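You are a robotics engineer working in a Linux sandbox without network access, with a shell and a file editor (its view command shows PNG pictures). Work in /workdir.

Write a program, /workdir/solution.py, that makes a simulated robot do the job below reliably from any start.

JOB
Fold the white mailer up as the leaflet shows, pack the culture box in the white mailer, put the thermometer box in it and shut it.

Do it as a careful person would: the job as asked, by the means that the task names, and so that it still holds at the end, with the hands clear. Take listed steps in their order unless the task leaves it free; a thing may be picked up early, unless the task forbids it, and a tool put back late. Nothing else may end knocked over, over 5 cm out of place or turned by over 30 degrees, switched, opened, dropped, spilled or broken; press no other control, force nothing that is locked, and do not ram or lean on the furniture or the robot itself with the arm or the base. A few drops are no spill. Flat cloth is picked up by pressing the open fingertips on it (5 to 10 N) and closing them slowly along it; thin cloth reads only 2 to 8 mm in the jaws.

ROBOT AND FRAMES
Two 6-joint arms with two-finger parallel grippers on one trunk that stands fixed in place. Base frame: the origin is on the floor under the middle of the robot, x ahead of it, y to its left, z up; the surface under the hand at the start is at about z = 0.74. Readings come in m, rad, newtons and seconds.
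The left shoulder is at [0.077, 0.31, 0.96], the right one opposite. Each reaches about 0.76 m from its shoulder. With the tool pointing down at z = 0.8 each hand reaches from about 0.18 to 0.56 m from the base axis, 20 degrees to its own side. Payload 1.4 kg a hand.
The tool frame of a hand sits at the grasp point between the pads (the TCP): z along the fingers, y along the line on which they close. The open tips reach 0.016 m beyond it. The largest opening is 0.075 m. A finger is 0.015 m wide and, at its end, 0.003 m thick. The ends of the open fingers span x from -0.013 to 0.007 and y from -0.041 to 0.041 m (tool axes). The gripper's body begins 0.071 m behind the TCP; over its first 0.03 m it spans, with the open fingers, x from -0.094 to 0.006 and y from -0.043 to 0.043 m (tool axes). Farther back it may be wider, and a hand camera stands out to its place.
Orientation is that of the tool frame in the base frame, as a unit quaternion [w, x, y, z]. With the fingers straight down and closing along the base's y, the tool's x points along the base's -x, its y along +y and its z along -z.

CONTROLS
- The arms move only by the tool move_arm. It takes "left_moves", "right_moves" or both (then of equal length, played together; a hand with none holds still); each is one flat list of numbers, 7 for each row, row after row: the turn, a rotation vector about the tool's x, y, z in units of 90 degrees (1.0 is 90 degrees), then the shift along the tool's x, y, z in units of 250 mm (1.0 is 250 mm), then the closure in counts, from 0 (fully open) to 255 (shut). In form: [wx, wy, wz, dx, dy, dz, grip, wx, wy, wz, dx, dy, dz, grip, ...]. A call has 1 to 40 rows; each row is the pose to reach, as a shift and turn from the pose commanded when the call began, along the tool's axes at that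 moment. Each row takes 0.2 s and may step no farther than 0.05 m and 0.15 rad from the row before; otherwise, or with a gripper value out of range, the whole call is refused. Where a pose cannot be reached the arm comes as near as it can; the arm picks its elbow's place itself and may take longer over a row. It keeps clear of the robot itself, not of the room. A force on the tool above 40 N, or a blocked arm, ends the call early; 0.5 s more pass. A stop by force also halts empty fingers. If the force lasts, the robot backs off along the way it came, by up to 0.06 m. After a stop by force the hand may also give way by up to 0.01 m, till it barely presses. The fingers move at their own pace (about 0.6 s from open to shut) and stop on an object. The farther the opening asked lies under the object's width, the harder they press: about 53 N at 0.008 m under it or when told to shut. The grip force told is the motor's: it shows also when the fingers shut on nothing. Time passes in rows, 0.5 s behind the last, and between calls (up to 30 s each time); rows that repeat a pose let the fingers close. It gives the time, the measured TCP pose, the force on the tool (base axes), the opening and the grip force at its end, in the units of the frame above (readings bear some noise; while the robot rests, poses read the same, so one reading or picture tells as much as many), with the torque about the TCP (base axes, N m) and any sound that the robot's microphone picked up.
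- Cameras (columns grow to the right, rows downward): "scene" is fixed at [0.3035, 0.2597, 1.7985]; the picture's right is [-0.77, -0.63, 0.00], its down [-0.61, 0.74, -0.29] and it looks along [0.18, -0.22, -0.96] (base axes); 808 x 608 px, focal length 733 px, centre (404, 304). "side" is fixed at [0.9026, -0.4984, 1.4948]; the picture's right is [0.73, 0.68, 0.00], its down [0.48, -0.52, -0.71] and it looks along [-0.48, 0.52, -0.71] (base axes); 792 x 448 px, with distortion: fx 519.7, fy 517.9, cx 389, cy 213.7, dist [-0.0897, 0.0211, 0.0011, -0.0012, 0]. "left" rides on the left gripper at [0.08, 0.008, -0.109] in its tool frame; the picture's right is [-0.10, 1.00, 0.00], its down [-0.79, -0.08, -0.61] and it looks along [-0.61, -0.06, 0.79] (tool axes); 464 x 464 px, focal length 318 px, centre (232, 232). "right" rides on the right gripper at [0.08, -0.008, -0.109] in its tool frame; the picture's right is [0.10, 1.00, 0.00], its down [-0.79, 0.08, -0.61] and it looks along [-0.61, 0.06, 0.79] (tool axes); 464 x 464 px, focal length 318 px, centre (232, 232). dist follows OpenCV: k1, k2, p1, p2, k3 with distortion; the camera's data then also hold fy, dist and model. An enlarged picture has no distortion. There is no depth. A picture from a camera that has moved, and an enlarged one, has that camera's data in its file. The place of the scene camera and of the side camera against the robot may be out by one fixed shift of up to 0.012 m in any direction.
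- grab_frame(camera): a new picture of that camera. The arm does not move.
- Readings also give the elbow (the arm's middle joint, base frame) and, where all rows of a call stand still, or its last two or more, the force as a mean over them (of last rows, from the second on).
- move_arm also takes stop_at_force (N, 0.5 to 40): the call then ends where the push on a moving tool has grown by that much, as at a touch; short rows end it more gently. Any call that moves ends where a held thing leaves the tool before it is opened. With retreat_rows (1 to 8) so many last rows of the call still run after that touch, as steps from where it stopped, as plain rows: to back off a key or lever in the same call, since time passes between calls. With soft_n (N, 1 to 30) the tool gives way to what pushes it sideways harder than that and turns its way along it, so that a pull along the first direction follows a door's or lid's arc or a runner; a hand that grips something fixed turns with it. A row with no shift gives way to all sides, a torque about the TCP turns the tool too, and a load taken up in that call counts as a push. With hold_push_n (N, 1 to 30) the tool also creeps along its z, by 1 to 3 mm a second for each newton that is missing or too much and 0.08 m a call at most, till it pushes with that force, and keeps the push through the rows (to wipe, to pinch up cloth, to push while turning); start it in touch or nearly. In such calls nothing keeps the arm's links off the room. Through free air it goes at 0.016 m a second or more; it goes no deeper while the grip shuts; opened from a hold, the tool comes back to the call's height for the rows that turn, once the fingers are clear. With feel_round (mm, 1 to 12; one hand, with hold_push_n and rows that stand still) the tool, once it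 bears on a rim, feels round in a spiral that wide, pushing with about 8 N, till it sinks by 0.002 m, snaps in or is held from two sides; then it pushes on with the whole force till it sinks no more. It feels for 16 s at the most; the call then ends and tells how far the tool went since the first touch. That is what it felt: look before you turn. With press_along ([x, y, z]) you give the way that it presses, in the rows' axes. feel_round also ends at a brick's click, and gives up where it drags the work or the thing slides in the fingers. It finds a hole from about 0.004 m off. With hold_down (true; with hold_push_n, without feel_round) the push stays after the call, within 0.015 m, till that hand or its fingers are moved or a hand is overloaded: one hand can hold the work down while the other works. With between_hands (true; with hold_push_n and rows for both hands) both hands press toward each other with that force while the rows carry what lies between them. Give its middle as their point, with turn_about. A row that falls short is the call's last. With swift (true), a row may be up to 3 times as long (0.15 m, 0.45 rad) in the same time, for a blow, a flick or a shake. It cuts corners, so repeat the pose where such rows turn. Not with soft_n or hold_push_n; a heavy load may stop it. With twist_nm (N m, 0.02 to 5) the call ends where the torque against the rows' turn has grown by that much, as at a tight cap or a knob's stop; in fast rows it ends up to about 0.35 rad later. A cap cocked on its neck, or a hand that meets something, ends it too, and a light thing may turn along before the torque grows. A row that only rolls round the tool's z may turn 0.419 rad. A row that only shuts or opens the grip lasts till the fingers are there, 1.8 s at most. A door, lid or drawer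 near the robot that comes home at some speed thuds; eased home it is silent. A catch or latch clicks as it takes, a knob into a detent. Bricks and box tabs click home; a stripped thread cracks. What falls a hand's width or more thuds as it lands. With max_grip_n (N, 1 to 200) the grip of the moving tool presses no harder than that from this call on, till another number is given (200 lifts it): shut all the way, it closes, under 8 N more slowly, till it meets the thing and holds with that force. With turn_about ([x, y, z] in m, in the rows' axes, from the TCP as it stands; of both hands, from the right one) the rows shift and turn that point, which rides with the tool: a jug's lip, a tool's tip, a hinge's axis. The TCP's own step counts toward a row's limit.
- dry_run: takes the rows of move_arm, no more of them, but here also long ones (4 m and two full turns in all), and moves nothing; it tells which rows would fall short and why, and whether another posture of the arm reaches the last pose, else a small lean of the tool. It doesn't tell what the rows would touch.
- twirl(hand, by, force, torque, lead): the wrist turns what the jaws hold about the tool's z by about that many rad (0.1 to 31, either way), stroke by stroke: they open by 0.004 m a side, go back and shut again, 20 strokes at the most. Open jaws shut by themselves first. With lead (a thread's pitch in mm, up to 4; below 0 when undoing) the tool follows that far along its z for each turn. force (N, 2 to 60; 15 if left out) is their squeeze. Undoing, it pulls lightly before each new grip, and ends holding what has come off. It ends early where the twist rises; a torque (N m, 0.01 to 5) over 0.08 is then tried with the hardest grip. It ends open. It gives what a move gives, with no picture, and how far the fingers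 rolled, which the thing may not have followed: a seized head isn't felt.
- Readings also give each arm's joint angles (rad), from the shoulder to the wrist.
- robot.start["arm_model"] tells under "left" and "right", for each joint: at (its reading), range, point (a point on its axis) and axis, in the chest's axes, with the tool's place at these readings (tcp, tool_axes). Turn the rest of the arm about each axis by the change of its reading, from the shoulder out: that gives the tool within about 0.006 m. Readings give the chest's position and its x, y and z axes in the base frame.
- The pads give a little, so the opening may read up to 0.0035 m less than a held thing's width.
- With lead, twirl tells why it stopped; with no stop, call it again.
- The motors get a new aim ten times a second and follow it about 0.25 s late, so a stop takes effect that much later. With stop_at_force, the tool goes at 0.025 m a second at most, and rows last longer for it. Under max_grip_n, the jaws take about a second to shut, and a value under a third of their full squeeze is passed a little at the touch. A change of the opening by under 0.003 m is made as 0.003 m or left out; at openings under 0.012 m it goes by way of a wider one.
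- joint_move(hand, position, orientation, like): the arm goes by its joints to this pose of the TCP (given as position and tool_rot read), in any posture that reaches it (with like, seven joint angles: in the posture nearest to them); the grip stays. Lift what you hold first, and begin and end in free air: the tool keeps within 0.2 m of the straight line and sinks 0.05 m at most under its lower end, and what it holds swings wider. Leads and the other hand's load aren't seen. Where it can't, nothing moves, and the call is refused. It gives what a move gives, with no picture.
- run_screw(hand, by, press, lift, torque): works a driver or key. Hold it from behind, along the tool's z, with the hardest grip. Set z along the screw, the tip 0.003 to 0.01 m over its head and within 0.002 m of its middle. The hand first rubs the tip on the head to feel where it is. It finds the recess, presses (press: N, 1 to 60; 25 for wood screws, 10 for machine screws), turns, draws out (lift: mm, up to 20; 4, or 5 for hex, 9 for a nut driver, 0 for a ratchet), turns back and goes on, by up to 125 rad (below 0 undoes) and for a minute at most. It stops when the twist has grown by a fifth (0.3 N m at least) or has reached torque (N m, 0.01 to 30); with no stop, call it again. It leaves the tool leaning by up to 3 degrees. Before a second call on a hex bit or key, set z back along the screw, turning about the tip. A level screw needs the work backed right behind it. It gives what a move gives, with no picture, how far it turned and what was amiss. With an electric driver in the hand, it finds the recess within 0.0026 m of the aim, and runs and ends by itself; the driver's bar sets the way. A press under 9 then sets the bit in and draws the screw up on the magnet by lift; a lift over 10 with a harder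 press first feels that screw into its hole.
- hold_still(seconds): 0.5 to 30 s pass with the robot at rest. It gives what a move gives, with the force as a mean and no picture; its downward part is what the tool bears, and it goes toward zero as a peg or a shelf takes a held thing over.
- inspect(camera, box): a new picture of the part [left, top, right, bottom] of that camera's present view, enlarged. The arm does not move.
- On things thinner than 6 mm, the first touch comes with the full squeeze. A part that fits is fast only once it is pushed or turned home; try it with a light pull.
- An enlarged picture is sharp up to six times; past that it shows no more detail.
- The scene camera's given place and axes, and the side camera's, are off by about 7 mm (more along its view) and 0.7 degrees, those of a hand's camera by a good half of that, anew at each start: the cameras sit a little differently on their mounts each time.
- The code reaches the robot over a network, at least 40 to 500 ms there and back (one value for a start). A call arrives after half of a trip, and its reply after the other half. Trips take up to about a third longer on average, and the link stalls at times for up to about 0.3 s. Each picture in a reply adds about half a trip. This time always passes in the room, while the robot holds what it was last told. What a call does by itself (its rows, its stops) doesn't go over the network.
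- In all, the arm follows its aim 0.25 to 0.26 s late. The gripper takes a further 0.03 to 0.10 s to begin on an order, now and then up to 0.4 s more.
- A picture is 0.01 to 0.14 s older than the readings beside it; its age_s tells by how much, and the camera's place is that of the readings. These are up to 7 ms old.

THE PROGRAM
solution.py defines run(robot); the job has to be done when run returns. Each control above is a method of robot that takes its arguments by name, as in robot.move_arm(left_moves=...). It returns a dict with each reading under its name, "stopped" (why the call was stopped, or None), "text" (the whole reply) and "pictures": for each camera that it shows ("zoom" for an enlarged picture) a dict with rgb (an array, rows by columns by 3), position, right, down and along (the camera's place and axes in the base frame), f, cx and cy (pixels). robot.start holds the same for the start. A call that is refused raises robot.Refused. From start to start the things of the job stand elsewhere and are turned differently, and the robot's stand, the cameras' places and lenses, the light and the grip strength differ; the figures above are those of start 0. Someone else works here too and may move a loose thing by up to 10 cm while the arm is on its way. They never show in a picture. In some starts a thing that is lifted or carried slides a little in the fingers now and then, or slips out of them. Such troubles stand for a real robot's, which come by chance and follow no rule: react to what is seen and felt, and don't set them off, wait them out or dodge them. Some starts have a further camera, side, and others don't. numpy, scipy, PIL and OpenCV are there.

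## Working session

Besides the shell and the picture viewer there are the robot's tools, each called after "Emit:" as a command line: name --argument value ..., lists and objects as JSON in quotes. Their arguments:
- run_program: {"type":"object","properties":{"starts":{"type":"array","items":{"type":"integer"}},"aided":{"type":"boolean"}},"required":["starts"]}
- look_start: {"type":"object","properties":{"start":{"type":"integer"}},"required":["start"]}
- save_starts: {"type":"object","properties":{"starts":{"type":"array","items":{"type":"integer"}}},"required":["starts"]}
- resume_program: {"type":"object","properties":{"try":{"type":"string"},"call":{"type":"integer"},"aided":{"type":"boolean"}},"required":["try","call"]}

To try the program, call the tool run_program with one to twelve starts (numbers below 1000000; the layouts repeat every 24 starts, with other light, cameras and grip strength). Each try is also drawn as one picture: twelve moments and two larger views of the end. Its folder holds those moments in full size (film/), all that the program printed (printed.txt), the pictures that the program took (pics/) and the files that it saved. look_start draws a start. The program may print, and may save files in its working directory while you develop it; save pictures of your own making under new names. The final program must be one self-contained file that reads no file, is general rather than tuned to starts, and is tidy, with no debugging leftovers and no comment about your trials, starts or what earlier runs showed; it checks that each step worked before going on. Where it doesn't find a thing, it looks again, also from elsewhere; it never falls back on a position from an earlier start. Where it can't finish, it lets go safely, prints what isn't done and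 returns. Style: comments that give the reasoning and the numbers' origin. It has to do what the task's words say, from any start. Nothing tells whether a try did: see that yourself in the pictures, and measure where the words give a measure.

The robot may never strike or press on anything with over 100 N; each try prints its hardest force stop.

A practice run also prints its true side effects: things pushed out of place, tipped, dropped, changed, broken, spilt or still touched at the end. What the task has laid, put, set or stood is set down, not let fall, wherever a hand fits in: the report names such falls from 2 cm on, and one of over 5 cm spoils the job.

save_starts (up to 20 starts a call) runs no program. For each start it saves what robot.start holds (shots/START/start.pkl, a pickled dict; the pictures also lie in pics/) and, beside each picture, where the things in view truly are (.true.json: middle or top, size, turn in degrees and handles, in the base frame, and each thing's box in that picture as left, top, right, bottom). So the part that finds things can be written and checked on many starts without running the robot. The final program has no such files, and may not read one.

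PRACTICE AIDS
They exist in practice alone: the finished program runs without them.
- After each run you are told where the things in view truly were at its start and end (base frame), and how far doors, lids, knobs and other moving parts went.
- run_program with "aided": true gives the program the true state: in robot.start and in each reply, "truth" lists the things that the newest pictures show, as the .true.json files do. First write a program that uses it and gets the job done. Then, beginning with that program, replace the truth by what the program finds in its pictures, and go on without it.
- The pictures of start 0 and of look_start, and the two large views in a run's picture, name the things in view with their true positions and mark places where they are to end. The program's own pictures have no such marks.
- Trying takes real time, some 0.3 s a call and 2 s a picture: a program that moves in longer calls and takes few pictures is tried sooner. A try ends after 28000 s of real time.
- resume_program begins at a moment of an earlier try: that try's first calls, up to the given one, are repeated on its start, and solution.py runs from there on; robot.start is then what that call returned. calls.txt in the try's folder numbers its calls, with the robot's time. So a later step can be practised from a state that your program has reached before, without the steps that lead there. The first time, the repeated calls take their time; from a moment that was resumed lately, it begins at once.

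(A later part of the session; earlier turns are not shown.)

```bash
cd /workdir; ls; wc -l src/*.py
```

```text
bak
build.py
geo0.py
geo1.py
mkdev.sh
mont.py
pics
runs
shots
sn.py
solution.py
src
src_bak060
start0
tools
v
   147 src/a_base.py
   133 src/b_model.py
   225 src/c_see.py
   154 src/c_shape.py
   153 src/c_things.py
    85 src/clear.py
   345 src/d_rig.py
    45 src/dev.py
    41 src/dev0.py
   161 src/e_survey.py
   237 src/f_moves.py
   262 src/g_fold.py
   141 src/h_lid.py
    99 src/i_plan.py
   311 src/j_pack.py
   110 src/k_push.py
    13 src/kin0.py
   158 src/l_job.py
   115 src/plan.py
    10 src/t_blank.py
    22 src/t_cal.py
    32 src/t_cal2.py
    57 src/t_fing.py
     9 src/t_fr.py
    17 src/t_fr2.py
    18 src/t_grip.py
    12 src/t_kin.py
    15 src/t_shape.py
     5 src/t_util.py
   156 src/x.py
  3288 total
```

```bash
cd /workdir; cat src/f_moves.py
```

```text
from e_survey import *


# ------------------------------------------------------ moves at the mailer
# Places are given in mm in the mailer's frame and for its right half (x > 0), which
# the right hand serves; with side = -1 they are mirrored for the left hand.
HAND_AT = {1: "right", -1: "left"}
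SIDE_OF = {"right": 1, "left": -1}
PRESS = (0, 0, -20)
# How far a crease may be off its expected angle (rad): unbroken or latched, and once worked on.
FIRM, LOOSE = 0.01, 0.1
# The share of its fold that a crease keeps when it is let go.
SET = 0.56


def attitude(side, lean, bearing, roll):
    """Tool axes in the mailer's frame, from degrees. The hand leans towards its own side
    (bearing 0) or the front (90); its camera faces the front (roll 0) or the middle (90)."""
    lean, bearing, roll = np.radians([lean, bearing, roll])
    axis = [np.sin(bearing), side * np.cos(bearing), 0]
    return turn(axis, lean) @ turn(EZ, -side * roll) @ frame(-EZ, -EY)


def tipping(angle):
    """The floor's front raised about the back wall's crease."""
    return about(FRONT_Y * EY, -EX, angle)


def levelled(base):
    """Where the floor comes to lie when it is pressed down."""
    base = base @ tipping(-np.arcsin(base[2, 1]))
    return pose(turn(EZ, np.arctan2(base[1, 0], base[0, 0])), [*base[:2, 3], TABLE])


def of(panel, side):
    """The name of a panel on one side."""
    return panel if panel in PANELS else (panel, side)


class Mover(Survey):
    """Keeps track of the mailer's place and creases, and moves the hands in its frame."""

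    def __init__(self, robot):
        super().__init__(robot)
        self.angles = dict.fromkeys(CREASES, 0.0)
        self.give = dict.fromkeys(CREASES, FIRM)

    def degrees(self, crease, side=1):
        return np.degrees(self.angles[of(crease, side)])

    def expect(self, crease, side, degrees, give=LOOSE):
        self.angles[of(crease, side)], self.give[of(crease, side)] = np.radians(degrees), give

    def felt_home(self, crease, side=1):
        """Whether a crease is known by touch or sound to be folded."""
        return self.give[of(crease, side)] == FIRM and self.degrees(crease, side) > 45

    def panels(self):
        return np.array(list(panel_poses(self.base, self.angles).values()))

    def pictures(self, base):
        """The mailer as the scene camera and both hands see it."""
        corners = np.concatenate(panel_corners(base, self.angles))
        return [self.scene_picture(corners, 25)] + [self.hand_picture(hand) for hand in HANDS]

    def look(self, *searches, guesses=(), tips=()):
        """Measure the mailer anew, with both hands clear of it. Each search is (crease, least,
        most degrees) for a crease that has been worked on, and each guess gives the degrees of
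        several creases that might have come to rest so; the rest is followed up from where it was.
        tips are degrees by which a lid that lies on the table might have tipped the floor up."""
        for hand, arm in self.arms.items():
            if arm.jolted:
                self.take_over(hand)
        for crease in [search[0] for search in searches] + [crease for guess in guesses for crease in guess]:
            self.give[crease] = LOOSE
        # A wall that is up but not yet latched sags whenever it is jogged.
        sags = [(wall, self.degrees(wall) - 27, min(96, self.degrees(wall) + 12)) for wall in ("back", "front")
                if self.give[wall] == LOOSE and self.degrees(wall) > 40 and wall not in [s[0] for s in searches]]

        def fitted(base):
            pics = self.pictures(base)
            starts = [self.angles] + [{**self.angles, **{c: np.radians(v) for c, v in g.items()}} for g in guesses]
            starts = [(base, start) for start in starts] + [(base @ tipping(a), {**self.angles, "back": a}) for a in np.radians(tips)]
            best = max((fit_shape(pics, *start, self.give, (20, 12, 6, 3, 3)) for start in starts), key=lambda fit: fit.score)
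            for search in sags + list(searches):
                best = best.searched(self.give, *search)
            return best

        # A true fit finds over 70 % of the edges; a false one comes to about 50 % on the wood's grain.
        shape = fitted(self.base)
        if shape.share() < 0.68:
            pics = [self.scene_picture()] + shape.pics[1:]
            rough = find_mailer(pics[0], self.base, self.angles, 45, 0.16)
            moved = fit_shape(pics, rough, self.angles, self.give, (20, 20, 12, 6, 3)).base
            shape = max(shape, fitted(moved), key=lambda fit: fit.share())
        need(shape.share() > 0.57, "the mailer does not look as it should")
        self.base = levelled(shape.base)
        self.angles.update({crease: a for crease, a in shape.angles.items() if self.give[crease] == LOOSE})
        return shape

    def at(self, side, point, posture, gap=0, finger=0, push=(0, 0, 0)):
        """An aim with a fingertip at point. finger 0 is the middle between the tips, 1 the
        finger that is nearer the mailer's middle at roll 0, and -1 the other."""
        mirror = np.array([side, 1, 1])
        r = attitude(side, *posture) if np.ndim(posture) == 1 else posture
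        y = side * finger * 0.522 * gap / 1000
        tip = mirror * np.asarray(point, float) / 1000
        return Aim(self.base @ pose(r, tip - r @ [0, y, TIP_Z]), gap / 1000, self.base[:3, :3] @ (mirror * push), y)

    def tip_at(self, hand):
        """Where the fingertip that a hand works with is, in the mailer's frame (m)."""
        return apply(inv(self.base), self.arms[hand].tip())

    def arc(self, side, panel, creases, keys, finger=0):
        """Aims that keep a fingertip behind a panel while creases fold.

        Each key is (angle, place, posture, opening, push), with place and push as they would be
        in the flat blank; a push of one number is square to the panel.
        """
        keys = np.array([np.hstack([*key[1:4], key[4] * (1 if np.ndim(key[4]) else EZ), key[0]]) for key in keys], float)
        mirror, aims = np.array([side, 1, 1]), []
        for a, b in zip(keys, keys[1:]):
            n = int(np.abs(b - a)[10:].sum() / 8) + 1
            for k in (a + (b - a) * i / n for i in range(bool(aims), n + 1)):
                angles = {**self.angles, **{of(crease, side): np.radians(v) for crease, v in zip(creases, k[10:])}}
                t = panel_poses(np.eye(4), angles)[of(panel, side)]
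                aims.append(self.at(side, 1000 * mirror * apply(t, mirror * k[:3] / 1000), k[3:6], k[6], finger,
                                    mirror * (t[:3, :3] @ (mirror * k[7:10]))))
                aims[-1].angles, aims[-1].axes = angles, self.base[:3, :3] @ t[:3, :3]
        return aims

    def sweep(self, side, aims, most=6, backer=None, limit=0.028):
        """Push along an arc. The arm gives 5 mm for each newton, so after every few aims the
        push is corrected, by most newtons at most, for what the fingertip lags behind; while
        it lags by over 5 mm, the arc waits for it, and at limit (m) it is given up. A backer
        is a hand that holds the work and has to push back as hard."""
        hand, extra = HAND_AT[side], np.zeros(3)
        arm = self.arms[hand]
        holding = self.arms[backer].goal if backer else None
        for k in list(range(0, len(aims), 2)) + [len(aims) - 1]:
            part = aims[k:k + 2]
            axes = part[-1].axes
            for _ in range(3):
                paths = {hand: through(arm.goal, [aim.pushing(aim.push + aim.axes @ extra) for aim in part])}
                if backer:
                    paths[backer] = [holding.pushing(holding.push - aim.push * [0.8, 0.8, 0]) for aim in paths[hand]]
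                self.follow(**paths)
                self.trace(hand, axes)
                spent = np.linalg.norm(extra) > 0.95 * most
                extra += 0.6 * axes.T @ arm.shortfall()
                extra *= min(1, most / (np.linalg.norm(extra) + 1e-9))
                lag = axes[:, 2] @ arm.miss()
                if lag < 0.005 or spent:
                    break
                part = part[-1:]
            need(lag < limit, "the %s hand is held up" % hand)

    def ready(self, side):
        """Where a hand waits: beside the mailer, clear of all its flaps."""
        return self.at(side, (240, -45, 170), (45, 10, -10), 75)

    def travel(self, side, *aims):
        """Through free air by way of these aims."""
        hand, path = HAND_AT[side], []
        for aim in aims:
            path += self.swing(hand, aim, path[-1] if path else None)
        self.follow(0, **{hand: path})

    def backed(self, aim, by):
        """An aim drawn back along its fingers."""
        return aim.shifted(-by / 1000 * aim.t[:3, 2])

    def hold(self, side, point, posture, height=80):
        """Press a flat panel to the table."""
        hand, aim = HAND_AT[side], self.at(side, point, posture)
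        self.travel(side, self.aside(side, self.backed(aim, height)), self.backed(aim, height))
        self.go(hand, self.backed(aim, 12), step=0.02, rest=0)
        self.go(hand, aim, aim.pushing(PRESS), step=0.007)
        # A call is stopped at 40 N; short of that, the harder the better.
        self.go(hand, aim.pushing(PRESS - np.clip(32 - self.reply[hand + "_force"][2], -8, 15) * EZ))

    def leave(self, side, height=80):
        """Draw a hand back along its fingers and take it aside."""
        hand = HAND_AT[side]
        aim = self.arms[hand].goal.pushing(0)
        self.go(hand, aim, self.backed(aim, height), step=0.02, rest=0)
        self.travel(side, self.aside(side, self.arms[hand].goal), self.ready(side))

    def aside(self, side, aim):
        """An aim moved up and out of the mailer, where the hand can turn without meeting the lid."""
        x, y, z = 1000 * apply(inv(self.base), aim.tip())
        aim = aim.shifted(self.base[:3, :3] @ [side * max(0, 150 - side * x), 0, max(0, 110 - z)] / 1000)
        while self.margin(side, aim) < min(0.08, self.margin(side, self.ready(side)) - 0.01):
            aim = aim.towards(self.ready(side), 0.15)
        return aim

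    def margin(self, side, aim):
        return self.arms[HAND_AT[side]].motor_angles(aim.t)[1]

    def crack(self, side, point, outward, span, lean, roll, to=40):
        """Break a crease of the flat blank with one hand.

        Nothing fits under flat board. So one fingertip presses at point, just inside the
        crease, and the other closes on the flap's edge. The hand then rolls about the first
        tip, and the second pad lifts the edge by friction.
        """
        hand = HAND_AT[side]
        arm = self.arms[hand]
        outward = np.array([side * outward[0], outward[1], 0])
        upright = attitude(side, lean, 90 * abs(outward[0]), roll)
        finger = -side * np.sign(upright[:, 1] @ outward)

        def pinch(degrees, gap, squeeze=0, push=(0, 0, -22)):
            rolled = turn(np.cross(outward, EZ), np.radians(degrees)) @ upright
            aim = self.at(side, (*point, 3), rolled, gap, finger, push)
            aim.gap -= squeeze / 1000
            return aim

        # Rolled by -3.5 degrees, the outer tip is down on the table, 3 mm under the inner one.
        start = pinch(-3.5, 75).pushing(0)
        self.travel(side, start.shifted(0.07 * EZ))
        self.arrive(hand, start.shifted(0.01 * EZ), step=0.02)
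        self.go(hand, start, pinch(-3.5, 75, push=(0, 0, -8)), step=0.005)
        # The edge takes about 2.5 N to lift and the inner tip slips at 11 N (friction is 0.5).
        arm.grip_limit = 9
        gap = span / 1.044 - 1.5
        self.go(hand, pinch(-3.5, gap, push=(0, 0, -8)), rest=3)
        self.go(hand, pinch(-3.5, gap), pinch(-3.5, gap, 12), rest=2)
        gap = 1000 * arm.opening
        # The edge comes 3 mm nearer to the inner tip as it rises, and that tip slips into the crease.
        self.go(hand, pinch(-3.5, gap, 12), pinch(3, gap, 12), step=0.002, rest=0)
        self.go(hand, pinch(to, gap - 3, 17), step=0.008)
        self.rep(hand, "rolled")
        arm.grip_limit = 200
        self.go(hand, pinch(to, 75), pinch(to, 75).pushing(0), pinch(to / 2, 75).shifted(0.04 * EZ),
                start.shifted(0.08 * EZ), step=0.016, rest=0)
        self.travel(side, self.ready(side))
```

```bash
cd /workdir; cat src/g_fold.py
```

```text
from f_moves import *


def onward(keys, rest):
    """The keys of an arc that still lie ahead of a crease at rest (degrees)."""
    return [key for key in keys if key[0] > rest + 4]


# A side flap's three creases (outer wall, wall top, inner wall) in the states that it comes to rest in.
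SIDE_CREASES = ("outer", "top", "inner")
CRACKED, SPRUNG, STANDING, LATCHED = (0, 0, 13), (50, 42, 66), (88, 70, 108), (90, 80, 99)


class Folder(Mover):
    """Steps 2 to 5 of the leaflet. A crease springs back to a good half of the angle that it
    was folded to, so whatever is to stand upright is folded over to about 160 degrees."""

    def on_front(self, side, gap=0):
        """Fingers astride the front wall: low, or higher up once the wrist would meet the folded tuck."""
        x, z, lean = (58, 46, 43) if self.degrees("tuck") > 30 else (48, 22, 33)
        return self.at(side, (x, -61.5 - gap / 15, z), (lean, 0, -90), gap)

    def hold_front(self, side, push=PRESS):
        hand = HAND_AT[side]
        self.travel(side, self.backed(self.on_front(side, 36), 75))
        self.arrive(hand, self.on_front(side, 36), step=0.016)
        self.go(hand, self.on_front(side), rest=2)
        need(0.0005 < self.arms[hand].opening < 0.012 or self.fake, "the %s hand has missed the front wall" % hand)
        # The light mailer has gone along to where the fingers met.
        self.base = self.base @ pose(None, (self.tip_at(hand)[1] + FRONT_Y) * EY)
        self.go(hand, self.on_front(side).pushing(push))
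        self.rep(hand, "holding")
        self.expect("front", side, 90, self.give["front"])

    def leave_front(self, side):
        self.go(HAND_AT[side], self.arms[HAND_AT[side]].goal.pushing(0), self.on_front(side, 24))
        self.leave(side, 75)

    def raise_front(self):
        if self.degrees("front") < 10:
            self.crack(1, (70, -51), (0, -1), 73.7, 18, -90, 42)
            self.expect("front", 1, 20)
            self.look(("front", 0, 45))
            need(self.degrees("front") >= 10, "the front wall's crease has not broken")
        self.hold(-1, (35, 30, 3), (35, -5, 0))
        rest = self.degrees("front")
        low, high = (26, 40, -90), (24, 35, -90)
        keys = [(rest, (55, -135, -17), low, 75, 0), (rest + 2, (55, -115, -11), low, 75, (0, 2, 0.5))] + onward(
            [(35, (55, -107, -14), low, 75, (0, 2, 2)), (55, (55, -106, -7), low, 75, (0, 1, 3.5)),
             (75, (55, -112, -1), low, 75, 4.5), (100, (55, -113, -2), high, 75, 5), (130, (55, -113, -2), high, 75, 5),
             (145, (55, -113, -1), high, 75, 9), (162, (55, -114, -1), high, 75, 20)], rest)
        aims = self.arc(1, "front", ["front"], keys, 1)
        self.travel(1, aims[0].shifted(0.05 * EZ))
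        self.go("right", aims[0])
        self.sweep(1, aims)
        keys = [keys[-1], (140, (55, -113, -1), high, 75, 3), (90, (55, -113, -4), high, 75, 0),
                (75, (55, -150, -8), high, 75, 0)]
        self.go("right", *self.arc(1, "front", ["front"], keys, 1), step=0.02, rest=0)
        self.expect("front", 1, 86)
        self.leave(1, 20)
        self.leave(-1)

    def on_wing(self, back, wing, gap, push=0, out=0, swivel=None):
        """The right hand astride the right wing, its lower fingertip under the wing's root or out mm farther out."""
        angles = {**self.angles, "back": np.radians(back), ("wing", 1): np.radians(wing)}
        poses = panel_poses(np.eye(4), angles)
        lid, flap = poses["lid"][:3, :3], poses["wing", 1]
        # To stay within the wrist's range, the hand swivels on the wing as the lid rises.
        swivel = swivel or 20 - back / 2
        aim = self.at(1, 1000 * apply(flap, [0.102, 0.19, 0]) + out * lid[:, 0], flap[:3, :3] @ attitude(1, 90, swivel, swivel),
                      gap, -1, push * lid[:, 2])
        aim.angles, aim.axes = angles, self.base[:3, :3] @ lid
        return aim

    def lift_lid(self):
        """The back wall has no free edge, so its crease is broken by lifting the lid, and that by a wing."""
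        if self.degrees("wing") < 11:
            self.crack(1, (79, 197), (1, 0), 67.5, 39, 0, 40)
            self.expect("wing", 1, 20)
            self.look((("wing", 1), 0, 45))
            need(self.degrees("wing") >= 11, "the wing's crease has not broken")
        self.hold(-1, (40, -18, 3), (20, 0, -90))
        # With the wing under 35 degrees, the hand's body would lie on the table.
        rest, wing = max(0, self.degrees("back")), max(35, self.degrees("wing"))
        entry = self.on_wing(rest, 35, 50 + wing - 35, out=60).shifted(-0.002 * EZ)
        self.travel(1, entry.shifted(0.06 * EZ))
        self.arrive("right", entry)
        # Between fingers 8 mm apart the wing can swivel, but it cannot fold up and slip away.
        self.go("right", self.on_wing(rest, wing, 36), self.on_wing(rest + 2, wing, 8), step=0.006)
        self.expect("back", 1, 38)
        # The crease gives at about 20 degrees and 3 N; beyond 80 degrees the lid would meet the left hand.
        self.sweep(1, [self.on_wing(a, np.interp(a - rest, (0, 35), (wing, 20)), 8, np.interp(a, (0, 15, 25, 40), (0.3, 3, 3, 2)))
                       for a in np.linspace(rest + 2, 78, int((78 - rest) / 7) + 1)], 3)
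        self.go("right", self.on_wing(66, 20, 8), self.on_wing(52, 20, 8), self.on_wing(36, 20, 24), step=0.02, rest=0)
        self.leave(1, 70)
        self.leave(-1)

    def raise_back(self):
        """On the floor, the hand that holds the mailer would be in the lid's way; it presses on a side flap."""
        self.hold(-1, (196, -10, 3), (25, 20, 60), 50)
        keys = [(min(36, self.degrees("back") - 4), (84, 183, -14), (76, 13, 18), 0, 0),
                (55, (78, 174, -9), (78, 3, 35), 0, 1.6), (70, (74, 164, -6), (72, -7, 55), 0, 2),
                (82, (72, 158, -5), (69, -10, 58), 0, 2.2), (110, (68, 146, -5), (52, -28, 60), 0, 2.8),
                (135, (66, 121, -3), (36, -30, 60), 0, 4.5), (145, (66, 120, -3), (32, -30, 60), 0, 16),
                (160, (66, 120, -2), (28, -30, 60), 0, 24)]
        aims = self.arc(1, "back", ["back"], keys)
        self.travel(1, self.backed(aims[0], 90))
        self.go("right", aims[0])
        self.sweep(1, aims, 5)
        # Held for a while, a crease sets a few degrees more.
        self.go("right", self.arms["right"].goal, rest=15)
        keys = [keys[-1], keys[-3][:4] + (2,), keys[-4][:4] + (1,), (95, (76, 150, -6), (62, -15, 60), 0, 0),
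                (86, (110, 150, -10), (60, -3, 50), 0, 0), (82, (180, 150, -14), (50, 15, 30), 0, 0)]
        self.go("right", *self.arc(1, "back", ["back"], keys), step=0.02, rest=0)
        self.expect("back", 1, 82)
        self.leave(1, 30)
        self.leave(-1)

    def fold_ear(self, side, ear):
        way = 1 if ear == "back ear" else -1
        postures = {-1: [(25, 45, -80), (38, 22, -84), (45, 14, -86), (46, 8, -86), (45, 2, -88), (41, -5, -94)],
                    1: [(58, 0, -4), (60, -2, -8), (60, 8, -10), (60, 29, -7), (43, 62, -32), (51, 65, -30)]}[way]
        # Behind a back ear there is room to come down farther off it.
        keys = [(min(self.degrees(ear, side), 0) - 12, (152, 84 * way, -10 - 4 * way), postures[0], 0, 0)] + [
            (angle, (145, 84 * way, -6), posture, 0, push)
            for angle, posture, push in zip((10, 50, 90, 130, 166 + 3 * way), postures[1:], (0.8, 1.3, 1.6, 1.7, 2))]
        aims = self.arc(side, ear, [ear], keys)
        self.travel(side, self.backed(aims[0], 35).shifted(0.025 * EZ))
        self.go(HAND_AT[side], aims[0])
        self.sweep(side, aims, 2)
        back = [keys[-1], keys[-2][:4] + (0.7,), keys[-3][:4] + (0,), (60,) + keys[2][1:4] + (0,)]
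        self.go(HAND_AT[side], *self.arc(side, ear, [ear], back), step=0.02, rest=0)
        self.expect(ear, side, 85)
        self.leave(side, 50)

    def loose_ears(self, side):
        return [ear for ear in ("front ear", "back ear") if self.degrees(ear, side) < 66]

    def fold_ears(self, side):
        self.hold_front(-side)
        for ear in self.loose_ears(side):
            self.fold_ear(side, ear)
        self.leave_front(-side)

    def right_back(self):
        """Stand the back wall up again, and straighten the wing by which it was lifted. Leaning out, the wall
        lifts its ears under the wall top's crease; bent, the wing stands in the rising side flap's way."""
        rest, wing = self.degrees("back"), self.degrees("wing")
        upright = 88.5 - self.degrees("lid") / 2
        aims = [self.on_wing(*key, swivel=-38) for key in [
            (rest, wing, 0), (upright, 5, 0, 0.5), (upright, -13, 0), (upright, -3, 0)]]
        start, end = (Aim(aim.t, 0.05) for aim in (aims[0], aims[-1]))
        self.travel(1, self.backed(start, 75))
        self.go("right", start, step=0.016, rest=0)
        self.go("right", *aims[:3], rest=5)
        self.go("right", aims[3], rest=2)
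        self.go("right", end)
        self.expect("back", 1, 88)
        self.expect("wing", 1, 0)
        self.leave(1, 70)

    def expect_side(self, side, state, give=LOOSE):
        for crease, degrees in zip(SIDE_CREASES, state):
            self.expect(crease, side, degrees, give)

    def latched(self, side):
        return self.felt_home("outer", side)

    def look_at_side(self, side):
        states = [] if self.latched(side) else [CRACKED, SPRUNG, STANDING]
        self.look(guesses=[{(crease, side): v for crease, v in zip(SIDE_CREASES, state)} for state in states])

    def fold_side(self, side):
        """Lift a side flap and fold it over the ears, till its two walls lie between the fingers."""
        hand = HAND_AT[side]
        flat_still = self.degrees("outer", side) < 25
        if flat_still and self.degrees("inner", side) < 6:
            self.crack(side, (167, -5), (1, 0), 68, 24, 0, 33)
            self.expect("inner", side, CRACKED[2])
            self.look((("inner", side), 0, 40))
            need(self.degrees("inner", side) >= 6, "the side flap's crease has not broken")
        self.hold_front(-side)
        if not self.latched(1):
            self.right_back()
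        self.clicks = 0
        low, near, far = (54, 16, 0), (185, -18, -1), (215, -18, -1)
        over = ((88, 92, 38), far, (28, 62, 0), 56, 2.2)
        if flat_still:
            entry = self.at(side, (255, -15, 7), low)
            self.travel(side, entry.shifted(0.06 * EZ))
            self.go(hand, entry, self.at(side, (226, -15, 6), low), step=0.008)
            # The first crease to yield takes all the bend; pushed near the inner crease, that is the top one.
            keys = [((0, 0, 14), (219, -16, -6), low, 0, 0.3), ((15, 10, 30), far, (52, 19, 0), 0, 1),
                    ((50, 8, 26), (205, -18, -1), (47, 23, 0), 0, 1.2), ((86, 8, 25), near, (42, 28, 0), 0, 2),
                    ((90, 16, 27), near, (40, 30, 0), 20, (1, 0, 6)), ((90, 45, 27), near, (36, 37, 0), 48, (1.5, 0, 7.5)),
                    ((90, 70, 27), near, (32, 45, 0), 48, (2, 0, 9)), ((90, 92, 27), near, (29, 52, 0), 48, (3, 0, 10)),
                    ((89, 92, 31), (195, -18, -1), (29, 54, 0), 50, 4), over]
        else:
            # It has been folded before: the lower finger stands it up, and the upper one comes down on it.
            keys = [((angle, 0, 0), (152, -18, depth), posture, gap, push) for angle, depth, posture, gap, push in [
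                (40, -14, (62, 15, 0), 70, 0), (55, -4, (60, 16, 0), 66, 0.5), (90, -1, (55, 20, 0), 40, 2.5)]]
            aims = self.arc(side, "outer", SIDE_CREASES, keys, -1)
            self.travel(side, self.backed(aims[0], 50))
            self.go(hand, *aims)
            keys = [((90, 50, 55), near, (53, 20, 0), 26, (1.5, 0, 3)), ((90, 75, 50), near, (36, 37, 0), 40, (2, 0, 5)), over]
        self.sweep(side, self.arc(side, "inner", SIDE_CREASES, keys, 1), 2)
        self.expect_side(side, STANDING)
        self.arms[hand].grip_limit = 25
        keys = [over, ((89, 92, 55), far, (27, 74, 0), 39, 1), ((89, 94, 66), (227, -16, -1), (24, 90, 0), 29, 0)]
        self.go(hand, *self.arc(side, "inner", SIDE_CREASES, keys, 1), step=0.008)
        need(self.arms[hand].opening < 0.036, "the side flap has not folded in between the fingers")
        self.latch_side(side)
        self.travel(side, self.aside(side, self.arms[hand].goal), self.ready(side))
        self.leave_front(-side)

    def latch_side(self, side):
        """A hard pinch drags the tabs over the floor to their slots. It has to be low: higher up, the
        pads' friction locks the inner wall. A lighter pinch, slid down, then makes the tabs click in."""
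        hand = HAND_AT[side]
        arm = self.arms[hand]
        for z in (12, 9, 7):
            aim = self.at(side, (100, -16, z), (24, 90, 0))
            arm.grip_limit = 200
            self.go(hand, aim.pushing(3 * EZ), rest=4)
            self.rep(hand, "pinched")
            # With the tabs over their slots, the two walls read 8.7 mm between the fingers.
            over_slots = arm.opening < 0.0105
            if self.clicks < 2:
                # The gripper leaves small changes out, so the limit is lowered till it does ease.
                for limit in (14, 10, 6):
                    arm.grip_limit = limit
                    self.go(hand, aim, rest=3)
                    if self.reply[hand + "_grip_force"] < 27:
                        break
                # The pads begin to slide at a push about as great as their squeeze.
                for force in (17, 21, 25):
                    if self.clicks < 2 and self.tip_at(hand)[2] > 0.009:
                        self.go(hand, aim.pushing(-force * EZ), step=0.008)
                self.rep(hand, "slid")
                self.go(hand, aim.pushing(-4 * EZ), rest=0)
            if over_slots or self.clicks >= 2:
                break
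        arm.grip_limit = 200
        self.go(hand, Aim(arm.goal.t, 0.03), rest=1)
        self.go(hand, self.at(side, (100, -16, 90), (24, 90, 0), 30), step=0.02, rest=0)
        if over_slots and self.clicks < 2:
            self.press_top(side)
        if self.clicks >= 2:
            self.expect_side(side, LATCHED, FIRM)
            for crease in ("front ear", "back ear", "front"):
                self.expect(crease, side, 90, FIRM)

    def press_top(self, side):
        """Tabs that stand in their slots go home under a push on the wall top's inner edge."""
        hand, aim = HAND_AT[side], self.at(side, (97.5, -8, 67), (12, 50, -90))
        self.travel(side, self.backed(aim, 25))
        self.arrive(hand, self.backed(aim, 6))
        for force in (10, 24):
            if self.clicks < 2:
                self.go(hand, aim, aim.pushing(-force * EZ), step=0.008, rest=2)
                self.rep(hand, "pressed")
        self.go(hand, aim, self.backed(aim, 30), rest=0)
```

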